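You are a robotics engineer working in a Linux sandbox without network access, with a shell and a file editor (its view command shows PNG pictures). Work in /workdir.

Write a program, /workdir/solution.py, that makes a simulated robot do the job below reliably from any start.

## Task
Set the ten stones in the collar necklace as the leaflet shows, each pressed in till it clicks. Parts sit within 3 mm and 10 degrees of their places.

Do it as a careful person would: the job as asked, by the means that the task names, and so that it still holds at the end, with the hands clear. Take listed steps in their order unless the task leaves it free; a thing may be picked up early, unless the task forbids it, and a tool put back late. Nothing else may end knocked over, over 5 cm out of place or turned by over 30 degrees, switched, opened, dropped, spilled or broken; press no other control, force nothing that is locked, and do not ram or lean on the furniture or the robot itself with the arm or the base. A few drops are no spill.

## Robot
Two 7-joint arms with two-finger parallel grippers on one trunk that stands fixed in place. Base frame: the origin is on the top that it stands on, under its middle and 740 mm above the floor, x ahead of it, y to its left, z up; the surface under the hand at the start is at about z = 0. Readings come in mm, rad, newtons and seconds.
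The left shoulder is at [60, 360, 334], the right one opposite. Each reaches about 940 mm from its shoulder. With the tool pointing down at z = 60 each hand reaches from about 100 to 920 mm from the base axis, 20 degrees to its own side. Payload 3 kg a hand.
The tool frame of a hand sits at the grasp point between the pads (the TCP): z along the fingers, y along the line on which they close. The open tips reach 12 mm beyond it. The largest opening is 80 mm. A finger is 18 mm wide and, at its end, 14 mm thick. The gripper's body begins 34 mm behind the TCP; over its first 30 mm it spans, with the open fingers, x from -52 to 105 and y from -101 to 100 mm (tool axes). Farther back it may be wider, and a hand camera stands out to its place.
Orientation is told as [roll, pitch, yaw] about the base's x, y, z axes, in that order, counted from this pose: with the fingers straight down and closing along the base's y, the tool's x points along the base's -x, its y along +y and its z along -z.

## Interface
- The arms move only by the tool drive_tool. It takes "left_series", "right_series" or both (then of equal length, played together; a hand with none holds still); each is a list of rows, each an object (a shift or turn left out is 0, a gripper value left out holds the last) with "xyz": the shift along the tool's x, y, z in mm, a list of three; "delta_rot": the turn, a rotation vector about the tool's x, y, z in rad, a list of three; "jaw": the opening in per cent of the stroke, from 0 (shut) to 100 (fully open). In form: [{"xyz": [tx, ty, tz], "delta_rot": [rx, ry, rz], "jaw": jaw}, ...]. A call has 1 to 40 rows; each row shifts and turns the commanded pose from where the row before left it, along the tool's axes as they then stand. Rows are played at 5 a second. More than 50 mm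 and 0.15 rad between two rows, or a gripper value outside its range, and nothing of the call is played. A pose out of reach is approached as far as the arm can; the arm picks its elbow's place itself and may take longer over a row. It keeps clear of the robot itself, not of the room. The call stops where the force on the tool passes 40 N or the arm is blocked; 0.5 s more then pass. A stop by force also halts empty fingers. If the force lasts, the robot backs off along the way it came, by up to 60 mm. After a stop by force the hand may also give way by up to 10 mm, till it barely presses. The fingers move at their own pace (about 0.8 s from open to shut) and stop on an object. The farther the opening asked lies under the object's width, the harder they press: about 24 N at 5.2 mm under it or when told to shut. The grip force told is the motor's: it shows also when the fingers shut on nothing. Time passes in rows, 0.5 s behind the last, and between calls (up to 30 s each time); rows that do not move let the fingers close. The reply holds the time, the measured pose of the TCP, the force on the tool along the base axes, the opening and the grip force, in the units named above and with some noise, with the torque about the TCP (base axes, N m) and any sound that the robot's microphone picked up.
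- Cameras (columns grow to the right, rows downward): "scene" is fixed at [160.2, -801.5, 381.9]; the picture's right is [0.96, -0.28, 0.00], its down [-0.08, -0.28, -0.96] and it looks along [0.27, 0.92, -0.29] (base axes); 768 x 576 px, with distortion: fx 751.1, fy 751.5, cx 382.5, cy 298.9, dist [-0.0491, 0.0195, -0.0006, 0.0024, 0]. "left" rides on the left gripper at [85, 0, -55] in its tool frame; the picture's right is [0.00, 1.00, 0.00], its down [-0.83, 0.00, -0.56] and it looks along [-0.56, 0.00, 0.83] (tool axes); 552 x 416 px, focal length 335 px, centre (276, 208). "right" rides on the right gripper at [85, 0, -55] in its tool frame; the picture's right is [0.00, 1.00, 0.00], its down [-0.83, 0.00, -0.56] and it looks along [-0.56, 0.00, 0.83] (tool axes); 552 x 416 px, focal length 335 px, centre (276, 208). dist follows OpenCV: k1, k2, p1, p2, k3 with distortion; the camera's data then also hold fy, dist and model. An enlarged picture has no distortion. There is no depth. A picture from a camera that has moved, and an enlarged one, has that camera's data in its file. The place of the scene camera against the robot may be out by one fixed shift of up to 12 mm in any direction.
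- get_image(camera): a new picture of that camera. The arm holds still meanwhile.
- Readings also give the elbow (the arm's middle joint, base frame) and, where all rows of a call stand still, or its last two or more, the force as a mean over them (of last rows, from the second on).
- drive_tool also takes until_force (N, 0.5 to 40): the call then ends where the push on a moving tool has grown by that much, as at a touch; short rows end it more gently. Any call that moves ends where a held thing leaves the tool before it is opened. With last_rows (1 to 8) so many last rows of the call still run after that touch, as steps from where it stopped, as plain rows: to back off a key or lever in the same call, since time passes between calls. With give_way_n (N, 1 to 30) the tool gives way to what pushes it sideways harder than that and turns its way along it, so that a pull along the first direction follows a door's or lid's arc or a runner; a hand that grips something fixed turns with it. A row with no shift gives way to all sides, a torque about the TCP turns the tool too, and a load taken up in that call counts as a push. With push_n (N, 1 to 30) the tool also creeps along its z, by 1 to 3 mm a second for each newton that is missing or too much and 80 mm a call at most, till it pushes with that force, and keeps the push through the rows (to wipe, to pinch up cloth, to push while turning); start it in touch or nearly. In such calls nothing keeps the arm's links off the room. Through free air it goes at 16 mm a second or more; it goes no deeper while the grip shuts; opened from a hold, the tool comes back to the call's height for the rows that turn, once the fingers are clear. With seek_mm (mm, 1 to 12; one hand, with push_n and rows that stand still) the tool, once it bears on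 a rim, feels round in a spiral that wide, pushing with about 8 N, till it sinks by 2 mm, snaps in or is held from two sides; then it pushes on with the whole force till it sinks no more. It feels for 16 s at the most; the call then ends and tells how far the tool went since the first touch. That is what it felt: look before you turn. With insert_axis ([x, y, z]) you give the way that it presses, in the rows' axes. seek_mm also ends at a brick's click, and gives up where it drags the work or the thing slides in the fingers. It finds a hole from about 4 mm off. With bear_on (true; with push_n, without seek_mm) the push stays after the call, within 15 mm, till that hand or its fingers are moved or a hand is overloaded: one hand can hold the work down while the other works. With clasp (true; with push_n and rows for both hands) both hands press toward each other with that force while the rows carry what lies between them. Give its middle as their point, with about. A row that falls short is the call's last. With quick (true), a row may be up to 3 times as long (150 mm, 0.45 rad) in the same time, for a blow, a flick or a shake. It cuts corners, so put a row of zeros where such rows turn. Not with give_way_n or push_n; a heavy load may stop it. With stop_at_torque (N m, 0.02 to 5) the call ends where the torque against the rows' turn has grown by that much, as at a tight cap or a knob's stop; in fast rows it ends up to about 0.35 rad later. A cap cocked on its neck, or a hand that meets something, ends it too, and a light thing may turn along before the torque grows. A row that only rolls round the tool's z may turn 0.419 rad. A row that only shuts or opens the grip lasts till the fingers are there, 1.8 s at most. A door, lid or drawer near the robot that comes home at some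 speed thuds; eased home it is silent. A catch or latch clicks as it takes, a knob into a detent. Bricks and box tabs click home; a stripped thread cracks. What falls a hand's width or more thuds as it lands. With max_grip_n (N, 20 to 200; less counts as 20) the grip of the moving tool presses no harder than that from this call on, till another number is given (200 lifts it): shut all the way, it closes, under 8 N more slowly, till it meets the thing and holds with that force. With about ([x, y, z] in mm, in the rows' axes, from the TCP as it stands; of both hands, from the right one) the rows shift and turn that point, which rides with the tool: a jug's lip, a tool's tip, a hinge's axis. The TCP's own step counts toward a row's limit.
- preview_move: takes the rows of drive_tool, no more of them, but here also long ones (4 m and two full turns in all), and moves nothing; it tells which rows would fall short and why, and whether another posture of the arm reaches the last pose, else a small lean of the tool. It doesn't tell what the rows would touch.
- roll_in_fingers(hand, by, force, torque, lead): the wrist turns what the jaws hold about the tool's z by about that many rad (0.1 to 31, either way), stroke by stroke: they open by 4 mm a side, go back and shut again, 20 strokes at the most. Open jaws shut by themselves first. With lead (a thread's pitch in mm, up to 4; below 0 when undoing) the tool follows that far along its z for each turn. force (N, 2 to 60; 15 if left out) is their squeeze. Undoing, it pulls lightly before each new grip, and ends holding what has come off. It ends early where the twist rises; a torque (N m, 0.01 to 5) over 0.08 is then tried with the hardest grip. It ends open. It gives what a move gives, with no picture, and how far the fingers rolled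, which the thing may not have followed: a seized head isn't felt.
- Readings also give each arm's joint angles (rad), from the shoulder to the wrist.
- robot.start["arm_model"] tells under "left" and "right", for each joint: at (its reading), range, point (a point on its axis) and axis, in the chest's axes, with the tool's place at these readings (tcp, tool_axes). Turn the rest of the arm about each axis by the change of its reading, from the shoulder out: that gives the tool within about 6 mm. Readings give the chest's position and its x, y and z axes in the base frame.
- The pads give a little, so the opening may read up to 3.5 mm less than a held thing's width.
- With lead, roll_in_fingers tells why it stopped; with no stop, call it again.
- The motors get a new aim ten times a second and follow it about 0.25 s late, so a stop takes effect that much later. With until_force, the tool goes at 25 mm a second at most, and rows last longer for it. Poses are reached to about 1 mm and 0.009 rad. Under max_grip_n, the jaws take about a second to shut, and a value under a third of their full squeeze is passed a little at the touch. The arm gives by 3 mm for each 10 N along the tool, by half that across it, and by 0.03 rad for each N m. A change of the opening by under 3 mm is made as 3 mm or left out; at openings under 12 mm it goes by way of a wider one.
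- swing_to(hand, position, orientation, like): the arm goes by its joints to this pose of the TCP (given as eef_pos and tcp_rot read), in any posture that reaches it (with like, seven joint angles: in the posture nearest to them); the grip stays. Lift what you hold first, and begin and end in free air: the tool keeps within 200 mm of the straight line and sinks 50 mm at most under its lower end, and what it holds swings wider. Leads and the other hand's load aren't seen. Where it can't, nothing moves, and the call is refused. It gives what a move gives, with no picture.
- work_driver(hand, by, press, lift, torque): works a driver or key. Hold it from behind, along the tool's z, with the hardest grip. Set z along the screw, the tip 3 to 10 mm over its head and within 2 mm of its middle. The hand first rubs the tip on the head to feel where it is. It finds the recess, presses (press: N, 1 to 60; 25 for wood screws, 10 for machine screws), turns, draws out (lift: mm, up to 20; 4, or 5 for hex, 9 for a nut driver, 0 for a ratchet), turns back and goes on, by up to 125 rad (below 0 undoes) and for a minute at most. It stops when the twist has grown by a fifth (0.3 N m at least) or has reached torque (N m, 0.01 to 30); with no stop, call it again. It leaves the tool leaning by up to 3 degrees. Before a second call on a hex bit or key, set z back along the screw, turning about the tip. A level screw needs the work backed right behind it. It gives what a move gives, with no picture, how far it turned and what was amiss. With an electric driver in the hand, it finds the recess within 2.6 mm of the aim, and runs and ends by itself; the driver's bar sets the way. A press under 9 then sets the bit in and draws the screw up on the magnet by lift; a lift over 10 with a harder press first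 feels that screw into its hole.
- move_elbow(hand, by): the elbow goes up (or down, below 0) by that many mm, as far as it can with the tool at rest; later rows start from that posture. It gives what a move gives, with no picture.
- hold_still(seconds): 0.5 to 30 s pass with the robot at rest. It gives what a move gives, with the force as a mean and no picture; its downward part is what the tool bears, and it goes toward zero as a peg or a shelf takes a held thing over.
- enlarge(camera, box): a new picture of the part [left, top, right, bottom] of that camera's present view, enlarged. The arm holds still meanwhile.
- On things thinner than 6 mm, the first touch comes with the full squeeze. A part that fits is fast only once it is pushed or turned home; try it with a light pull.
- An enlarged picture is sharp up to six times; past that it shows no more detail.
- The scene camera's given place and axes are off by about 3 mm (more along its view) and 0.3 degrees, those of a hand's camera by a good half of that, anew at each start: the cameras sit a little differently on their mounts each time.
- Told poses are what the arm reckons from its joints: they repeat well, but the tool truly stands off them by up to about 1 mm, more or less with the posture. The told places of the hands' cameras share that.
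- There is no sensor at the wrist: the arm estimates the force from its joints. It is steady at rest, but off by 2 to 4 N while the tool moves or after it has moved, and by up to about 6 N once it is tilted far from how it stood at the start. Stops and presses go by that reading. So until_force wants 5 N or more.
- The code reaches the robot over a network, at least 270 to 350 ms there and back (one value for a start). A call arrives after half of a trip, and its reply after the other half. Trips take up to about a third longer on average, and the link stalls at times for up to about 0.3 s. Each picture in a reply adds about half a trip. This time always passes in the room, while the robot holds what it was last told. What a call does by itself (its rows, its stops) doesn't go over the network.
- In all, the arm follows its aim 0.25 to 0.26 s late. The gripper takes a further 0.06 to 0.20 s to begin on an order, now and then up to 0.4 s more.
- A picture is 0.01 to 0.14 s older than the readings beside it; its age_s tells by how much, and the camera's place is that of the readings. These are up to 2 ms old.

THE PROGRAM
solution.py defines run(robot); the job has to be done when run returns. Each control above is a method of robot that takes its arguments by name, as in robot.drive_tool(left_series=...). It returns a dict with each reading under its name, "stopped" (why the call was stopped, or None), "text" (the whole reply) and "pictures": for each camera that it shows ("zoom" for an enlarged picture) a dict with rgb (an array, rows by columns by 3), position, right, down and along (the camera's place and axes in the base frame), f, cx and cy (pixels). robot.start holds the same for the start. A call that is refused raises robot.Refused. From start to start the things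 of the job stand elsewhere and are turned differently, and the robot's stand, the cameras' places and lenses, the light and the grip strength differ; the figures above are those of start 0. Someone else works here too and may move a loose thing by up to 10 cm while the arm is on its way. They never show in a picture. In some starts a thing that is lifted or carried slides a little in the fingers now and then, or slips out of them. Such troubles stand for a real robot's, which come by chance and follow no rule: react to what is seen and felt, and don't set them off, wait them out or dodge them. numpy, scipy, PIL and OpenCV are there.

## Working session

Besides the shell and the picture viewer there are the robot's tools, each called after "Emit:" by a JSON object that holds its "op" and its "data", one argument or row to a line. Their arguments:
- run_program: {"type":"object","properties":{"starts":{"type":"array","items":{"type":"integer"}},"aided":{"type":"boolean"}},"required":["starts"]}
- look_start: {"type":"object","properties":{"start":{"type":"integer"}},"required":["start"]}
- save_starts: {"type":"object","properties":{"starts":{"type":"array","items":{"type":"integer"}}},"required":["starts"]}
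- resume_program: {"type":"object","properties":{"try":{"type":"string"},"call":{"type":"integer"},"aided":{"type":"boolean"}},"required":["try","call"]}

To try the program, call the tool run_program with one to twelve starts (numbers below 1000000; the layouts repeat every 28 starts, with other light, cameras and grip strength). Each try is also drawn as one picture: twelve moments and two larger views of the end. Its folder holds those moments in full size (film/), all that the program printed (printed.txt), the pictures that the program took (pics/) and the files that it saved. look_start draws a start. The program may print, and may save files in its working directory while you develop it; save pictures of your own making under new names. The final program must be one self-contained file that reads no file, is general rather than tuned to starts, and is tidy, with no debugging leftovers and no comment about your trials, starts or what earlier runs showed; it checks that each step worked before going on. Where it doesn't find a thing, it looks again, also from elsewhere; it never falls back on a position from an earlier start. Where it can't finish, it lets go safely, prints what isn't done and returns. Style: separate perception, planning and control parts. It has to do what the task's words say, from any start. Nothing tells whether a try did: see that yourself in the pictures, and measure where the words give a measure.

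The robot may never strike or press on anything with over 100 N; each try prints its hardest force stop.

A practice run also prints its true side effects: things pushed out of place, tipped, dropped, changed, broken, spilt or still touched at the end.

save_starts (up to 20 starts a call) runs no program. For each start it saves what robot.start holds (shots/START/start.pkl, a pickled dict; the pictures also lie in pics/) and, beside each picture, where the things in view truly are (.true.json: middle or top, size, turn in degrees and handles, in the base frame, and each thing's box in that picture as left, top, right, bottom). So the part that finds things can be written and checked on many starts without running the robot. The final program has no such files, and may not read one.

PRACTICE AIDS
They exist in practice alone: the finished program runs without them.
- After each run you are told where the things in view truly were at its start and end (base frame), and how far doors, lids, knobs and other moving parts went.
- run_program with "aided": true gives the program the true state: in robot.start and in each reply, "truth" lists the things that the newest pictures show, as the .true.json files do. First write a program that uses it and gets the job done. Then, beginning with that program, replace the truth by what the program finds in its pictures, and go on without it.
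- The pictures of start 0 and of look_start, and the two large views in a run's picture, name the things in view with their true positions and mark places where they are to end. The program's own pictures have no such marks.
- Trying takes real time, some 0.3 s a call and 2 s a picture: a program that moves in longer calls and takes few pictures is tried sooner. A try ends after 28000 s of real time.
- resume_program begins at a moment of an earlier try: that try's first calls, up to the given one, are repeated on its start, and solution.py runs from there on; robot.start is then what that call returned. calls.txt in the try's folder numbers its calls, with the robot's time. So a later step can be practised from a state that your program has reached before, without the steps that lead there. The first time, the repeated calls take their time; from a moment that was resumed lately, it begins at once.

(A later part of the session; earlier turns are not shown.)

```bash
cd /workdir && cat src/b_vision.py src/c_stones.py
```

```text
# ======================================================================================
# Perception: pictures and edge fitting
# ======================================================================================

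class View:
    """A picture of a hand's camera. The mount corrects the camera's told place; the gap between the
    fingers and the collar's frame tell what they and the pad hide."""

    def __init__(self, picture, mount, gap, collar):
        rgb = np.ascontiguousarray(picture["rgb"])
        self.f, self.centre = picture["f"], np.array([picture["cx"], picture["cy"]])
        self.size = np.array(rgb.shape[1::-1])
        self.log = np.log(cv2.GaussianBlur(rgb.astype(np.float32), (0, 0), 0.7) + 8)
        axes = np.column_stack([picture[name] for name in ("right", "down", "along")])
        self.pose = frame(picture["position"], Rotation.from_matrix(axes).as_matrix()) @ mount
        self.gap, self.collar = gap, collar

    def pixels(self, in_camera):
        return self.centre + self.f * in_camera[..., :2] / np.maximum(in_camera[..., 2:], 1.0)

    def project(self, points):
        return self.pixels(transform(inverse(self.pose), points))

    def on_level(self, pixel, z):
        """Where the ray through a pixel meets the level z."""
        ray = self.pose[:3, :3] @ np.r_[(pixel - self.centre) / self.f, 1]
        return self.pose[:3, 3] + ray * (z - self.pose[2, 3]) / min(ray[2], -1e-3)

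    def scale_at(self, point):
        """Pixels per mm."""
        return self.f / np.linalg.norm(point - self.pose[:3, 3])

    def shows(self, in_camera, border=3):
        """Which points lie in the picture and are not hidden."""
        pixels = self.pixels(in_camera)
        inside = ((pixels > border) & (pixels < self.size - border)).all(-1) & (in_camera[..., 2] > 1)
        return inside & ~self.behind_fingers(in_camera) & ~self.behind_pad(in_camera)

    def behind_fingers(self, in_camera):
        eye = CAMERA_IN_TOOL[:3, 3]
        rays = in_camera @ CAMERA_IN_TOOL[:3, :3].T
        part = (FINGER_WIDTH / 2 - eye[0]) / np.minimum(rays[..., 0], -1e-3)
        front = eye + rays * part[..., None]
        sideways, along = np.abs(front[..., 1]) - self.gap / 2, front[..., 2]
        flare = np.maximum(-along - 3, 0)
        return (part < 1) & (along < FINGER_TIP + 2) & (sideways > -2 - 0.3 * flare) & (sideways < 18 + 1.5 * flare)

    def behind_pad(self, in_camera):
        if self.collar is None:
            return np.zeros(in_camera.shape[:-1], bool)
        to_collar = inverse(self.collar) @ self.pose
        eye, rays = to_collar[:3, 3], in_camera @ to_collar[:3, :3].T
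        crossing = eye + rays * (PAD_TOP - eye[2]) / np.minimum(rays[..., 2:], -1e-3)
        return (eye[2] + rays[..., 2] < PAD_TOP - 2) & on_pad(crossing[..., 0], crossing[..., 1], margin=1.5)

    def sample(self, pixels):
        where = (pixels - 0.5).astype(np.float32)
        return cv2.remap(self.log, where[..., 0], where[..., 1], cv2.INTER_LINEAR, borderMode=cv2.BORDER_REPLICATE)


def edge_samples(starts, ends, spacing):
    """Points along line pieces, clear of the corners, and the line's direction at each."""
    points, directions = [np.zeros((0, 3))], [np.zeros((0, 3))]
    for start, end in zip(starts, ends):
        count = max(int(np.linalg.norm(end - start) / spacing), 1)
        points.append(start + np.outer((np.arange(count) + 1) / (count + 1), end - start))
        directions.append(np.tile(unit(end - start), (count, 1)))
    return np.vstack(points), np.vstack(directions)


def match_edges(view, to_camera, points, directions, window):
    """Look across each model edge, by up to window mm, for the strongest step in the picture.

    Gives the model points that found one, the pixels found, the normals there (scaled to turn
    pixels into mm) and how many points were in sight.
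    """
    in_camera = transform(to_camera, points)
    scale = view.f / np.median(in_camera[:, 2])
    reach = max(window * scale, 1.5) + 1
    seen = view.shows(in_camera, reach + 3)
    if not seen.any():
        return points[:0], np.zeros((0, 2)), np.zeros((0, 2)), 0
    points, pixels = points[seen], view.pixels(in_camera[seen])
    along = unit(view.pixels(transform(to_camera, points + 0.1 * directions[seen])) - pixels)
    across = along[:, ::-1] * [1, -1]
    offsets = np.arange(-np.ceil(reach), np.ceil(reach) + 0.1, 0.5)
    line = pixels[:, None] + offsets[:, None] * across[:, None]
    profile = np.mean([view.sample(line + shift * along[:, None]) for shift in (-2, -1, 0, 1, 2)], 0)
    profile = np.exp(profile / 2)
    steps = np.linalg.norm(profile[:, 4:] - profile[:, :-4], axis=-1)
    best = steps.argmax(1)
    found = (best > 0) & (best < steps.shape[1] - 1) & (steps.max(1) > 0.25)
    rows, best = np.nonzero(found)[0], best[found]
    before, peak, after = (steps[rows, best + k] for k in (-1, 0, 1))
    offset = offsets[best + 2] + 0.25 * (before - after) / (before - 2 * peak + after - 1e-9)
    return points[rows], pixels[rows] + offset[:, None] * across[rows], across[rows] / scale, len(points)


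def fit_edges(views, placement, edges, spread, windows, start=None):
    """Fit a model to the edges in some views.

    placement(change, view) takes the model to that view's camera, edges(eye, window) lists the
    model's edges that show from there, and spread is how far each entry of change may be from 0.
    Gives the change and the share of the edge points that lie on an edge of the pictures.
    """
    spread = np.asarray(spread, float)
    change = np.zeros(len(spread)) if start is None else start
    for window in windows:
        matches = []
        for view in views:
            to_camera = placement(change, view)
            matches.append(match_edges(view, to_camera, *edges(inverse(to_camera)[:3, 3], window), window))

        def misses(trial):
            return np.concatenate([
                ((view.pixels(transform(placement(trial, view), points)) - pixels) * normals).sum(1)
                for view, (points, pixels, normals, _) in zip(views, matches)])

        noise = max(window / 4, 0.1)
        for _ in range(4):
            miss = misses(change)
            slopes = np.column_stack([(misses(change + step) - miss) / 1e-3 for step in np.diag(spread * 1e-3)])
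            weights = 0.25 / (noise ** 2 + miss ** 2)
            normal = slopes.T @ (slopes * weights[:, None]) + np.eye(len(spread))
            change = change - spread * np.linalg.solve(normal, slopes.T @ (weights * miss) + change / spread)
    in_sight = sum(match[3] for match in matches)
    return change, (np.abs(misses(change)) < 2 * noise).sum() / max(in_sight, 20)


# ======================================================================================
# Perception: the collar and the leaflet
# ======================================================================================

MAP_STEP = 2.0
MAP_X, MAP_Y = np.arange(0, 800, MAP_STEP), np.arange(-600, 600, MAP_STEP)


def from_above(view, z):
    """The view laid on the level z (rows along x, columns along y), and which cells it shows."""
    cells = np.stack(np.broadcast_arrays(MAP_X[:, None], MAP_Y, z), -1)
    in_camera = transform(inverse(view.pose), cells)
    return view.sample(view.pixels(in_camera)), view.shows(in_camera)


def best_placement(respond, yaws):
    """The place and yaw where respond(yaw), a map of scores, is highest; and that score."""
    best = None
    for yaw in yaws:
        _, score, _, (column, row) = cv2.minMaxLoc(respond(yaw))
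        if best is None or score > best[1]:
            best = flat_frame(MAP_X[row], MAP_Y[column], 0, yaw), score
    return best


def stencil(yaw, radius):
    """Coordinates of a square of map cells, in a frame at its middle that is turned by yaw."""
    steps = np.arange(-radius, radius + 1, MAP_STEP)
    x, y = np.meshgrid(steps, steps, indexing="ij")
    return x * np.cos(yaw) + y * np.sin(yaw), y * np.cos(yaw) - x * np.sin(yaw)


def on_plate(x, y):
    """Whether points of the collar's frame lie over its gold plate."""
    radius = np.hypot(x, y)
    lobe = (radius < 132) & (x < 0) & (np.abs(y) < 52 + 0.45 * (x + 86))
    covered = (radius > NECK_RADIUS) & (((radius < PLATE_RADIUS) & (x < -8)) | (lobe & (radius > 90)))
    for bezel in BEZELS:
        covered = covered | (np.hypot(x - bezel.x, y - bezel.y) < 12)
    return covered


def on_pad(x, y, margin=0.0):
    (x0, y0), (x1, y1) = PAD[0] - margin, PAD[2] + margin
    return (x > x0) & (x < x1) & (y > y0) & (y < y1)


def match_collar(view):
    """The collar's rough frame, from its bright shape on the dark pad, and how well that stands out."""
    colours, shown = from_above(view, PLATE_TOP)
    warmth = np.where(shown, colours[..., 0] - 0.5 * colours[..., 2], 0).astype(np.float32)
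    warmth[~shown] = np.median(warmth[shown])

    def respond(yaw):
        x, y = stencil(yaw, 200)
        gold = on_plate(x, y)
        dark = on_pad(x, y) & ~gold
        return cv2.filter2D(warmth, -1, (gold / gold.sum() - dark / dark.sum()).astype(np.float32))

    pose, _ = best_placement(respond, np.radians(np.arange(-180, 180, 6)))
    return best_placement(respond, yaw_of(pose) + np.radians(np.arange(-5, 6)))


def find_collar(views):
    """The collar's rough frame, from the view that shows it best; None if none does."""
    pose, contrast = max((match_collar(view) for view in views), key=lambda match: match[1])
    return pose if contrast > 0.5 else None


def find_leaflet(views):
    """The frame of the middle of the leaflet's bottom edge, x pointing behind it; or None."""
    rises, counts = 0.0, 0.0
    for view in views:
        colours, shown = from_above(view, 0.0)
        near, far = colours[:-4], colours[4:]
        paper = far[..., 0] - far[..., 2] < 0.45
        rise = np.clip(far[..., 2] - near[..., 2], -0.3, 0.9) * paper * (near[..., 0] - near[..., 2] > 0.35)
        shown = shown[:-4] & shown[4:]
        rises = rises + np.pad(rise * shown, ((2, 2), (0, 0)))
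        counts = counts + np.pad(shown, ((2, 2), (0, 0)))
    rises = (rises / np.maximum(counts, 1)).astype(np.float32)

    def respond(yaw):
        x, y = stencil(yaw, LEAFLET_WIDTH / 2)
        edge = np.maximum(1 - np.abs(x) / 4, 0) * (np.abs(y) < LEAFLET_WIDTH / 2)
        return cv2.filter2D(rises, -1, (edge / edge.sum()).astype(np.float32))

    pose, score = best_placement(respond, np.radians(np.arange(-40, 40.5, 1)))
    return pose if score > 0.35 else None


class CollarEdges:
    """The edges of the collar in its own frame: for a wide search those against the dark pad, for a
    narrow one those of the plate and of the given (empty) bezels."""

    def __init__(self, bezels):
        def ring(polygon, z, spacing=1.6, beyond=0.0):
            corners = at_height(polygon, z)
            points, directions = edge_samples(corners, np.roll(corners, -1, 0), spacing)
            wanted = np.hypot(*points[:, :2].T) > beyond
            return points[wanted], directions[wanted]

        def arc(radius, degrees, sense):
            out = heading(np.radians(degrees))
            return at_height(radius * out, PLATE_TOP), at_height(sense * out[:, ::-1] * [-1, 1], 0)

        # Each part shows while the eye lies outside of it by so much, from and to, for each mm of height.
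        self.pad = [(*ring(PAD, PAD_TOP, 8), -np.inf, 0.0)]
        arcs = [(*arc(NECK_RADIUS, np.arange(100, 261, 2), -1), -np.inf, 0.3),
                (*arc(PLATE_RADIUS, np.r_[117:147:1.5, 214:244:1.5], 1), -np.inf, 0.3)]
        self.outline, self.detail = list(arcs), list(arcs)
        for bezel in bezels:
            radius, outside = np.hypot(bezel.x, bezel.y), bezel.outline(BEZEL_OUTSIDE)
            if radius > PLATE_RADIUS:
                self.outline += [(*ring(outside, BEZEL_RIM, 1.2, radius), -np.inf, 0.0),
                                 (*ring(outside, PAD_TOP + 1, 1.2, radius), 0.0, 0.3)]
            for margin, z, least, most in [(BEZEL_OUTSIDE, BEZEL_RIM, 0.2, np.inf),
                                           (BEZEL_MOUTH, BEZEL_RIM, -np.inf, 0.5),
                                           (BEZEL_WALL, BEZEL_RIM - CHAMFER_DEPTH, -np.inf, 0.4),
                                           (BEZEL_WALL, BEZEL_FLOOR, -np.inf, -0.3)]:
                self.detail.append((*ring(bezel.outline(margin), z), least, most))

    def __call__(self, eye, window):
        parts = self.outline + self.pad if window > 4 else self.outline if window > 0.8 else self.detail
        shown = []
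        for points, directions, least, most in parts:
            to_eye = eye - points
            outside = (to_eye[:, 0] * directions[:, 1] - to_eye[:, 1] * directions[:, 0]) / to_eye[:, 2]
            shown.append(np.hstack([points, directions])[(outside > least) & (outside < most)])
        return np.hsplit(np.vstack(shown), 2)


def fit_collar_and_mount(wide_views, close_views, rough):
    """The collar's frame and the camera's mount, from views of one hand turned different ways; or None."""
    def parts(change):
        return nudged(rough, np.r_[change[:2], 0, 0, 0, change[2]]), frame(change[3:6], change[6:])

    def placement(change, view):
        collar, mount = parts(change)
        return inverse(view.pose @ mount) @ collar

    edges, spread = CollarEdges(BEZELS), [8, 8, 0.05] + [2.5] * 3 + [0.004] * 3
    change, _ = fit_edges(wide_views, placement, edges, spread, (9, 6, 4, 3, 2))
    change, share = fit_edges(close_views, placement, edges, spread, (2, 1.2, 0.6, 0.5, 0.4), change)
    note("calibration share", round(share, 2))
    return parts(change) if share > 0.55 else None


def refit_collar(view, collar, bezels, about):
    """The collar's frame as one close view shows it, given a frame that is nearly right."""
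    def moved(change):
        return nudged(frame(about), change) @ frame(-about) @ collar

    change, share = fit_edges([view], lambda change, view: inverse(view.pose) @ moved(change),
                              CollarEdges(bezels), [0.5] * 3 + [0.002] * 3, (0.8, 0.6, 0.5))
    note("hover collar", change[:3].round(2), round(share, 2))
    return moved(change) if share > 0.3 else collar


# ======================================================================================
# Perception: the stones
# ======================================================================================

SUPPORT_DIRECTIONS = heading(np.arange(48) * np.pi / 24)


def colour_mask(view, colour):
    """Which pixels have a stone's colour, judged by the ratios of red and blue to green."""
    red, blue = view.log[..., 0] - view.log[..., 1], view.log[..., 2] - view.log[..., 1]
    mask = {"green": lambda: (red < -0.22) & (blue < 0.1),
            "blue": lambda: (blue > 0.27) & (red < 0.12),
            "purple": lambda: (blue > 0.2) & (red > 0.15) & (blue > 0.65 * red),
            "pink": lambda: (red + blue > 0.36) & (red > 0.2) & (red < 1.15) & (blue > -0.08) & (blue < 0.8 * red),
            "red": lambda: (red > 0.5) & (red + blue > 0.45) & (blue < 0.3 * red),
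            "yellow": lambda: (blue < -0.95) & (red < 0.45)}[colour]()
    return cv2.morphologyEx(mask.astype(np.uint8), cv2.MORPH_OPEN, np.ones((3, 3), np.uint8))


def colour_patches(view, colour, z, strict=False):
    """Stone-sized patches of a colour: their places on the level z, and their outlines.

    Gold in the shade passes for yellow, unless the search is strict.
    """
    mask = colour_mask(view, colour)
    patches = []
    for contour in cv2.findContours(mask, cv2.RETR_EXTERNAL, cv2.CHAIN_APPROX_NONE)[0]:
        hull = cv2.convexHull(contour)
        pixel, radius = cv2.minEnclosingCircle(hull)
        place = view.on_level(np.add(pixel, 0.5), z)
        scale = view.scale_at(place)
        if not (4 < (radius + 0.5) / scale < 21 and cv2.contourArea(hull) / scale ** 2 > 35):
            continue
        red, green, blue = view.log[cv2.drawContours(np.zeros_like(mask), [hull], 0, 1, -1) > 0].T
        if colour in ("red", "pink") and (np.percentile(red - green, 75) > 1.0) != (colour == "red"):
            continue
        if colour == "yellow" and strict and np.percentile(blue - green, 10) > -1.65:
            continue
        patches.append((place, hull[:, 0] + 0.5))
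    return patches


def nearest_patch(view, colour, place, within, strict=False):
    patches = [patch for patch in colour_patches(view, colour, place[2], strict) if distance(patch[0], place) < within]
    return min(patches, key=lambda patch: distance(patch[0], place), default=None)


def sightings(view, colour, level_at):
    """The things in a view that look like a stone of that colour, each as a list of the places where
    it may stand: along one ray there can be one on the pad and one beyond its edge."""
    things = []
    for high, _ in colour_patches(view, colour, PAD_TOP + STONE_GIRDLE, strict=True):
        low = view.on_level(view.project(high), STONE_GIRDLE)
        places = [np.r_[high[:2], level_at(high)]] if level_at(high) > 0 else []
        things.append(places + [np.r_[low[:2], 0]] if level_at(low) == 0 or not places else places)
    return things


class Outline:
    """A coloured patch in a view, kept as how far it reaches in each direction."""

    def __init__(self, view, corners):
        self.view = view
        self.reaches = (corners @ SUPPORT_DIRECTIONS.T).max(0) + 0.5
        self.centre = 2 * (self.reaches[:, None] * SUPPORT_DIRECTIONS).mean(0)

    def misses(self, cut, pose):
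        """By how many mm a gem would reach beyond the patch, in each direction where that would show."""
        view, gem = self.view, cut.gem
        to_camera = inverse(view.pose) @ pose
        lit = gem.equations @ np.r_[inverse(to_camera)[:3, 3], 1]
        lit[gem.equations[:, 2] < -0.99] = -np.inf
        corners = transform(to_camera, gem.points[np.unique(gem.simplices[lit >= min(lit.max(), 0)])])
        reaches = view.pixels(corners) @ SUPPORT_DIRECTIONS.T
        misses = (reaches.max(0) - self.reaches) / view.scale_at(pose[:3, 3])
        return np.where(view.shows(corners)[reaches.argmax(0)], misses, np.minimum(misses, 0))


def fit_outlines(outlines, cut, guess, spread):
    """Fit the coloured part of a stone to outlines. Gives its frame and the mean miss in mm."""
    spread = np.asarray(spread, float)

    def misses(change):
        pose = nudged(guess, change * spread)
        return np.concatenate([outline.misses(cut, pose) for outline in outlines])

    def residuals(change):
        miss = misses(change) / 0.3
        return np.r_[miss / (1 + miss ** 2) ** 0.25, change]

    change = least_squares(residuals, np.zeros(6), method="lm", max_nfev=150).x
    return nudged(guess, change * spread), np.abs(misses(change)).mean()


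def spun(pose, cut):
    """A stone's frame turned about its own axis to some yaws that look different."""
    count = max(8 // cut.symmetry, 2)
    return [pose @ frame(cut.middle, (0, 0, yaw)) @ frame(-cut.middle)
            for yaw in np.arange(count) * 2 * np.pi / cut.symmetry / count]


class StoneEdges:
    """The edges of a stone above some height that show from an eye: its outline and its rings."""

    def __init__(self, cut, above):
        self.cut, self.above = cut, above

    def __call__(self, eye, window):
        cut, body = self.cut, self.cut.body
        facing = body.equations @ np.r_[eye, 1] > 0
        faces, corners = np.nonzero(facing[:, None] & ~facing[body.neighbors])
        pieces = [body.points[np.array([body.simplices[faces, (corners + k) % 3] for k in (1, 2)])]]
        sides, to_eye = unit(np.roll(cut.outline, -1, 0) - cut.outline), unit(eye[:2] - cut.outline)
        front = to_eye[:, 0] * sides[:, 1] - to_eye[:, 1] * sides[:, 0] > 0.3
        for ring in [cut.seam, cut.girdle] + [cut.foot] * int(eye[2] < 0):
            pieces.append(np.stack([ring, np.roll(ring, -1, 0)])[:, front])
        if window < 0.5 and eye[2] > STONE_TOP:
            pieces.append(np.stack([cut.table, np.roll(cut.table, -1, 0)]))
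        points, directions = edge_samples(*np.concatenate(pieces, 1), 0.8)
        return points[points[:, 2] > self.above], directions[points[:, 2] > self.above]


def fit_stone_edges(views, cut, pose, spread, above=0.0, windows=(1.2, 0.8, 0.5, 0.3, 0.25)):
    """Refine a stone's frame on its edges. Gives the frame and the share of edges that were found."""
    change, share = fit_edges(views, lambda change, view: inverse(view.pose) @ nudged(pose, change),
                              StoneEdges(cut, above), spread, windows)
    return nudged(pose, change), share


def fit_standing(view, colour, place):
    """The frame of an upright stone near a place, on its level, and how well it fits; 0 if it does not."""
    cut = CUTS[colour]
    patch = nearest_patch(view, colour, place + [0, 0, STONE_GIRDLE], 22)
    if patch is None:
        return None, 0.0
    outlines, upright = [Outline(view, patch[1])], frame(np.r_[patch[0][:2] - cut.middle[:2], place[2]])
    rough, miss = min((fit_outlines(outlines, cut, guess, [10, 10, 0.3, 0.005, 0.005, 2])
                       for guess in spun(upright, cut)), key=lambda fit: fit[1])
    pose, share = fit_stone_edges([view], cut, rough, [1.5, 1.5, 0.1, 0.005, 0.005, 0.15])
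    in_sight = view.shows(transform(inverse(view.pose) @ pose, cut.gem.points[len(cut.seam):])).mean()
    note("standing", colour, pose[:3, 3].round(1), np.degrees(yaw_of(pose)).round(1), round(in_sight, 2), round(miss, 2), round(share, 2))
    fits = in_sight > 0.7 and (share > 0.55 and miss < 1.2 or share > 0.4 and miss < 0.25)
    return flat_frame(*pose[:2, 3], place[2], yaw_of(pose)), share * fits


def measure_standing(view, colour, places):
    """The stone of that colour that stands upright at about one of some places; or None."""
    pose, share = max((fit_standing(view, colour, place) for place in places), key=lambda fit: fit[1])
    return Stone(colour, pose) if share > 0 else None


def meeting_point(outlines, near):
    """The point that the middles of patches in several views show, drawn a little toward a guess."""
    normal, target = 0.01 * np.eye(3), 0.01 * near
    for outline in outlines:
        eye = outline.view.pose[:3, 3]
        ray = unit(outline.view.on_level(outline.centre, 0) - eye)
        across = np.eye(3) - np.outer(ray, ray)
        normal, target = normal + across, target + across @ eye
    return np.linalg.solve(normal, target)


def measure_fallen(views, colour, place):
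    """The frame of a stone that lies in any way near a place, from several close views; or None."""
    cut = CUTS[colour]
    patches = [(view, nearest_patch(view, colour, place, 20)) for view in views]
    outlines = [Outline(view, patch[1]) for view, patch in patches if patch is not None]
    if not outlines:
        return None
    centre, gem_middle = meeting_point(outlines, place), np.r_[cut.middle[:2], 10.0]
    guesses = []
    for tilt, count in [(0, 1), (0.5, 6), (1.0, 10), (np.pi / 2, 16), (2.3, 6), (np.pi, 1)]:
        for axis in heading(np.arange(count) * 2 * np.pi / count):
            guesses += spun(frame(centre, np.r_[tilt * axis, 0]) @ frame(-gem_middle), cut)

    def shape_miss(pose):
        misses = np.array([outline.misses(cut, pose) for outline in outlines])
        shifts = misses @ SUPPORT_DIRECTIONS * 2 / len(SUPPORT_DIRECTIONS)
        return np.abs(misses - shifts @ SUPPORT_DIRECTIONS.T).mean()

    fits = []
    for guess in sorted(guesses, key=shape_miss)[:16]:
        rough, _ = fit_outlines(outlines, cut, guess, [3, 3, 3, 0.15, 0.15, 0.15])
        fits.append(fit_stone_edges(views, cut, rough, [2, 2, 2, 0.2, 0.2, 0.2], windows=(2, 1.4, 1, 0.7, 0.5, 0.4)))
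    pose, share = max(fits, key=lambda fit: fit[1])
    note("fallen", colour, len(outlines), transform(pose, cut.middle).round(1), "tilt", np.degrees(tilt_of(pose)).round(), np.round([fit[1] for fit in fits], 2))
    return pose if share > 0.45 else None


def still_lies(view, stone):
    """A fallen stone's frame, refined, if a close view shows it where it was; or None."""
    pose, share = fit_stone_edges([view], stone.cut, stone.pose, [1.5, 1.5, 0.2, 0.03, 0.03, 0.05])
    note("still lies", (pose - stone.pose)[:3, 3].round(1), round(share, 2))
    return pose if share > 0.3 else None


def measure_held(view, colour, expected, resting):
    """The frame of the stone between the fingers; or None if it does not show clearly.

    One picture tells little of the distance, so the expected height counts for more as long as the
    stone rests on the bench or has not moved in the picture.
    """
    cut, spread = CUTS[colour], [1.5, 1.5, 1.5, 0.05, 0.05, 0.15]
    middle = transform(expected, cut.middle)
    pose, share = fit_stone_edges([view], cut, expected, spread)
    if share < 0.75:
        patch = nearest_patch(view, colour, middle, 20)
        guesses = [expected @ frame(step) for step in 2.5 * np.vstack([np.eye(3), -np.eye(3)])]
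        if patch is not None:
            guesses += [fit_outlines([Outline(view, patch[1])], cut, guess, [3, 3, 1.5, 0.15, 0.15, 0.3])[0]
                        for guess in spun(expected, cut)]
        pose, share = max([(pose, share)] + [fit_stone_edges([view], cut, guess, spread) for guess in guesses],
                          key=lambda fit: fit[1])
    shift, ray = transform(pose, cut.middle) - middle, unit(middle - view.pose[:3, 3])
    note("held", colour, shift.round(2), "across", np.linalg.norm(np.cross(shift, ray)).round(2), np.degrees(turn_between(expected, pose)).round(1), round(share, 2))
    if resting or np.linalg.norm(np.cross(shift, ray)) < 0.7:
        pose = frame(-0.65 * shift[2] * ray / min(ray[2], -0.3)) @ pose
    return pose if share > 0.5 else None


def is_seated(view, bezel, collar):
    """Whether a close view shows the right stone sitting level in a bezel."""
    seat = collar @ bezel.seat
    pose, share = fit_stone_edges([view], bezel.cut, seat, [0.7, 0.7, 0.7, 0.03, 0.03, 0.1], above=STONE_SEAM - 0.1)
    pixels = view.project(transform(seat, np.vstack([bezel.cut.girdle, bezel.cut.table])))
    gem = cv2.fillConvexPoly(np.zeros(view.size[::-1], np.uint8), cv2.convexHull(pixels.astype(np.int32)), 1)
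    coloured = colour_mask(view, bezel.colour)[gem > 0].sum() / max(gem.sum(), 1)
    note("seated", bezel, (pose - seat)[:3, 3].round(2), np.degrees(turn_between(seat, pose)).round(1), round(share, 2), round(coloured, 2))
    return (coloured > 0.4 and share > 0.5 and np.linalg.norm((pose - seat)[:3, 3]) < 2.5
            and np.linalg.norm(turn_between(seat, pose)[:2]) < 0.1)
```

```bash
cd /workdir && cat src/e_arm.py dev/rec.py dev/drop.py dev/brief.sh
```

```text
# ======================================================================================
# Control: one arm
# ======================================================================================

ROWS_PER_CALL = 40
STILL = {"xyz": [0, 0, 0]}


def rows_along(path, longest_shift, largest_turn):
    """The rows of drive_tool for a list of stations."""
    stations = path[:1]
    for start, end in zip(path, path[1:]):
        if not np.allclose(start, end):
            stations += steps_between(start, end, longest_shift, largest_turn)
    poses = [station_frame(station) for station in stations]
    return [{"xyz": (inverse(before) @ after)[:3, 3].tolist(), "delta_rot": turn_between(before, after).tolist()}
            for before, after in zip(poses, poses[1:])]


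def with_opening(rows, opening):
    """The rows, at least one, with the fingers told to go to that opening if one is given."""
    rows = rows or [STILL]
    return rows if opening is None else [{**rows[0], "jaw": 100 * opening / FULL_OPENING}] + rows[1:]


class Arm:
    """Moves one hand, keeps track of its commanded station and takes its pictures.

    collar is the collar's frame as this hand sees it; held is a stone with its pose in the tool's frame.
    """

    def __init__(self, robot, hand):
        self.robot, self.hand = robot, hand
        self.reading = robot.start
        self.station = frame_station(self.pose, 0.0)
        self.kinematics = Kinematics(robot.start, hand)
        self.mount = np.eye(4)
        self.collar = None
        self.held = None
        self.sounds = ""

    @property
    def pose(self):
        turn = Rotation.from_euler("xyz", self.reading[f"{self.hand}_tcp_rot"]).as_matrix() @ FINGERS_DOWN
        return frame(self.reading[f"{self.hand}_eef_pos"], turn)

    @property
    def gap(self):
        return self.reading[f"{self.hand}_finger_gap"]

    @property
    def joints(self):
        return np.array(self.reading[f"{self.hand}_joint angles"])

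    @property
    def lag(self):
        """How far the hand stands off its commanded station."""
        return frame_station(self.pose, self.station[5]) - self.station

    @property
    def is_crooked(self):
        """Whether the elbow has wandered out to the side, as it does when left to itself."""
        return abs(self.joints[2]) > 0.25

    @property
    def heard_click(self):
        return "snap" in self.sounds or "click" in self.sounds

    @property
    def is_there(self):
        return np.linalg.norm(self.lag[:3]) < 3 and np.linalg.norm(self.lag[3:]) < 0.03

    def can_follow(self, path, opening=None):
        rows = with_opening(rows_along(path, 150, 0.6), opening)
        try:
            return "fall short" not in self.robot.preview_move(**{f"{self.hand}_series": rows})["text"]
        except self.robot.Refused:
            return False

    def play(self, rows, **options):
        """Play rows. Gives whether all of them ran; if not, the hand's station is where it stands."""
        for first in range(0, len(rows), ROWS_PER_CALL):
            series = {f"{self.hand}_series": rows[first:first + ROWS_PER_CALL]}
            try:
                self.reading = self.robot.drive_tool(**series, **options)
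            except self.robot.Refused as refusal:
                self.station = frame_station(self.pose, self.wrist_yaw())
                raise Trouble(f"the {self.hand} hand's move is refused: {refusal}") from refusal
            self.sounds += str(self.reading.get("heard", ""))
            if self.reading["stopped"]:
                self.station = frame_station(self.pose, self.wrist_yaw())
                return False
        return True

    def wrist_yaw(self):
        """The hand's yaw as its last joint tells it: rough, but with the right winding."""
        station = frame_station(self.pose, 0.0)
        return station[5] + SIDES[self.hand] * (self.joints[6] - wrist_angle(self.hand, station))

    def take_posture(self, joints):
        """Keep the hand at its station and bring the joints near these angles, if the arm can."""
        turn = Rotation.from_matrix(station_frame(self.station)[:3, :3] @ FINGERS_DOWN)
        try:
            self.reading = self.robot.swing_to(hand=self.hand, position=self.station[:3].tolist(),
                                               orientation=turn.as_euler("xyz").tolist(), like=joints.tolist())
            note("swing", joints.round(2), (self.joints - joints).round(2))
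        except self.robot.Refused as e:
            note("swing refused", str(e)[:150], self.station.round(2), joints.round(2))

    def straighten(self):
        """Bring the elbow upright again, in small swings."""
        joints = self.joints
        upright = self.kinematics.posture(self.station) if self.is_crooked else None
        if upright is not None:
            for part in np.linspace(0, 1, int(np.abs(upright - joints).max() / 0.3) + 2)[1:]:
                self.take_posture(joints + part * (upright - joints))

    def follow(self, path, step=35.0, opening=None, **options):
        """Go through free air along stations, and check that the hand got there."""
        rows = with_opening(rows_along([self.station] + list(path), step, 0.14), opening)
        self.station = path[-1].copy()
        if not (self.play(rows, **options) and (self.is_there or self.play([STILL] * 5))):
            raise Trouble(f"the {self.hand} hand {self.reading['stopped']}")
        if not self.is_there:
            note("lag", self.lag.round(3))
            self.station = frame_station(self.pose, self.wrist_yaw())
            self.take_posture(self.joints)
            raise Trouble(f"the {self.hand} hand did not get to its place")

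    def settle(self, station, step=35.0):
        """Go to a near station, and take out what the hand then stands off it."""
        self.follow([station], step)
        if np.linalg.norm(self.lag[:3]) > 0.9:
            self.station = self.station + np.r_[self.lag[:3], 0, 0, 0]
            self.follow([station], step)

    def push_to(self, z, step=1.5):
        """Command a height that the hand may not reach; it then pushes like a spring.

        Gives how far it stays above that height.
        """
        target = at_level(self.station, z)
        rows = rows_along([self.station, target], step, 0.14) + [STILL]
        self.station = target
        self.play(rows)
        return self.pose[2, 3] - z

    def lower_to_touch(self):
        self.play(rows_along([self.station, at_level(self.station, FINGER_TIP)], 3, 0.14), until_force=8)
        self.station = frame_station(self.pose, self.wrist_yaw())

    def set_jaws(self, opening):
        self.play(with_opening([STILL] * 4, opening))

    def view(self, picture):
        return View(picture, self.mount, self.gap, self.collar)

    def picture(self):
        return self.view(self.robot.get_image(camera=self.hand)["pictures"][self.hand])

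    def close_up(self, point, width):
        """An enlarged picture that spans about width mm round a point."""
        full = self.robot.start["pictures"][self.hand]
        size = np.array(full["rgb"].shape[1::-1])
        x, y, depth = transform(inverse(self.pose @ CAMERA_IN_TOOL @ self.mount), point)
        half = np.clip(full["f"] * width / depth / size[0], 1 / 6, 1) * size / 2
        middle = np.clip([full["cx"], full["cy"]] + full["f"] * np.array([x, y]) / depth, half, size - half)
        box = np.round(np.r_[middle - half, middle + half]).astype(int).tolist()
        return self.view(self.robot.enlarge(camera=self.hand, box=box)["pictures"]["zoom"])


# ---- development only
import pickle as _pk, time as _time, traceback as _tb
_LOG=[];_T=[0,0]
def note(*a):
    print(f"[{_T[0]:3d} {_T[1]:5.0f}]",*a)
class _Rec:
    def __init__(s,r): s._r=r;s.start=r.start;s.Refused=r.Refused;s._last=r.start
    def __getattr__(s,n):
        def f(**k):
            r=getattr(s._r,n)(**k)
            if n!='preview_move': _T[0]+=1
            if 't' in r: _T[1]=r['t'];s._last={a:b for a,b in r.items() if a!='pictures'}
            if r.get('stopped') or r.get('heard'): note('   >>',r.get('stopped') or '',r.get('heard',''))
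            if n=='preview_move' and 'short' in r['text']: note('   pv',r['text'][10:110])
            for c,p in (r.get('pictures') or {}).items():
                _LOG.append(dict(n=_T[0],cam=k.get('camera'),pic={a:(b if a!='rgb' else cv2.imencode('.png',b)[1]) for a,b in p.items()},reading={a:b for a,b in s._last.items() if a not in('pictures','text')},truth=r.get('truth'),who=[f.name for f in _tb.extract_stack()][-5:-1]))
            return r
        return f
_CALLS=[]
_vi=View.__init__
def _vinit(s,*a): _vi(s,*a);s.idx=len(_LOG)-1
View.__init__=_vinit
def _wrap(name):
    fn=globals()[name]
    def g(*a,**k):
        out=fn(*a,**k)
        if name=='measure_fallen': _CALLS.append(dict(fn=name,pics=[v.idx for v in a[0]],poses=[v.pose for v in a[0]],gaps=[v.gap for v in a[0]],collars=[v.collar for v in a[0]],args=a[1:],out=out))
        elif isinstance(a[0],View): _CALLS.append(dict(fn=name,pic=a[0].idx,pose=a[0].pose,gap=a[0].gap,collar=a[0].collar,args=[x if isinstance(x,(str,float,int,list,tuple,np.ndarray)) and not(isinstance(x,list) and x and isinstance(x[0],Bezel)) else BEZELS.index(x) if isinstance(x,Bezel) else (x.colour,x.pose.copy()) if isinstance(x,Stone) else None for x in a[1:]],out=out.pose if isinstance(out,Stone) else out))
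        return out
    globals()[name]=g
for _n in ('measure_standing','measure_held','refit_collar','is_seated','still_lies','measure_fallen'):
    if _n in globals(): _wrap(_n)
_run=run
def run(robot):
    np.set_printoptions(suppress=True,linewidth=200)
    t0=_time.time();c0=_time.process_time()
    try: _run(_Rec(robot))
    except Exception: print(_tb.format_exc())
    finally:
        _pk.dump(dict(log=_LOG,calls=_CALLS),open('log.pkl','wb'))
        print('#'*2600,'real',round(_time.time()-t0),'cpu',round(_time.process_time()-c0))

# ---- experiment: let each stone fall once, to practise finding and righting it
_rng=np.random.default_rng(int(__import__('time').time()*1000)%100000)
_done=set()
_place=Setter.place
def _dropping(self,arm,bezel):
    if bezel in _done: return _place(self,arm,bezel)
    _done.add(bezel)
    for _ in range(50):
        u=_rng.random();pitch=0
        if u<0.6:
            a=_rng.uniform(-1.5,1.5);r=_rng.uniform(62,145 if abs(a)<0.5 else 108);p=[-r*np.cos(a),r*np.sin(a)];kind='plate'
            if _rng.random()<0.3: pitch=0.7
        elif u<0.75:
            p=[_rng.uniform(-159,30),_rng.choice([-118,118])+_rng.uniform(-3,8)*1] if _rng.random()<.6 else [-159-_rng.uniform(-2,6),_rng.uniform(-110,110)];kind='edge'
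        elif u<0.82:
            p=[_rng.uniform(15,45),_rng.choice([-1,1])*_rng.uniform(50,95)];kind='clamp'
        else:
            p=[_rng.uniform(-200,30),_rng.choice([-1,1])*_rng.uniform(140,250)];kind='bench';pitch=0.78
        P=transform(self.bench.collar,[*p,TRAVEL_LEVEL])
        st=pitched(P,-0.4*SIDES[arm.hand],pitch)
        path=self.route(arm,st)
        if path is not None: break
    arm.follow(path[1:],step=25)
    go=_rng.uniform(0,12);d=heading(_rng.uniform(0,6.28))
    arm.follow([st-np.r_[d*go*2,0,0,0,0]])
    end=st+np.r_[d*go*3,0,0,0,0]
    arm.play(with_opening(rows_along([arm.station,end],max(go,1),0.1),arm.gap+12))
    arm.station=end
    arm.set_jaws(0)
    note('DROP',kind,P[:2].round(),pitch,round(go))
    raise Trouble('dropped on purpose')
Setter.place=_dropping
_insp=Worker.inspect
def _inspect(self,colour,place):
    _insp(self,colour,place)
    T=_LOG[-1]['truth'] or []
    T=T['things'] if isinstance(T,dict) else T
    T=[t for t in T if 'stone' in t['name'] and distance(t.get('centre',[0,0]),place)<22]
    note('TRUTH near',colour,place.round(),[(t['name'][:4],t['centre'],t['yaw'],t['tilt']) for t in T])
Worker.inspect=_inspect
#!/bin/sh
# usage: brief.sh run-number : the unusual lines of each start
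for d in /workdir/runs/$(printf %03d $1)_start${2:-*}; do echo "== $(basename $d) $(grep -o 'real [0-9]* cpu [0-9]*' $d/printed.txt)"; grep -v -e '####' -e ' pv ' $d/printed.txt | python3 -c "
import sys,re
out=[]
for l in sys.stdin:
    l=l.rstrip()
    m=re.match(r'\[ *\d+ +\d+\] +(\S+)',l)
    k=m[1] if m else None
    f=l.split()
    if k in('standing','collar','calibration','calibrated','-----','gap','swing') and 'refused' not in l: continue
    if k=='hover' and float(f[-1])>0.45: continue
    if k=='grip' and 'Style' not in l: continue
    if k=='held' and float(f[-1])>0.7 and float(re.search(r'across (\S+)',l)[1])<2.5: continue
    if k=='seated' and float(f[-2])>0.65 and float(f[-1])>0.7: continue
    if k=='entry' and float(re.search(r'short (\S+)',l)[1])<2.3: continue
    if k=='press' and float(f[f.index('press')+1])<10: continue
    if k=='>>' and f[-1]=='snap' and f[-2]=='>>': continue
    out.append(l[:190])
print('\n'.join(out[:${3:-25}]))
if len(out)>${3:-25}: print('...',len(out),out[-1])
"; done
```

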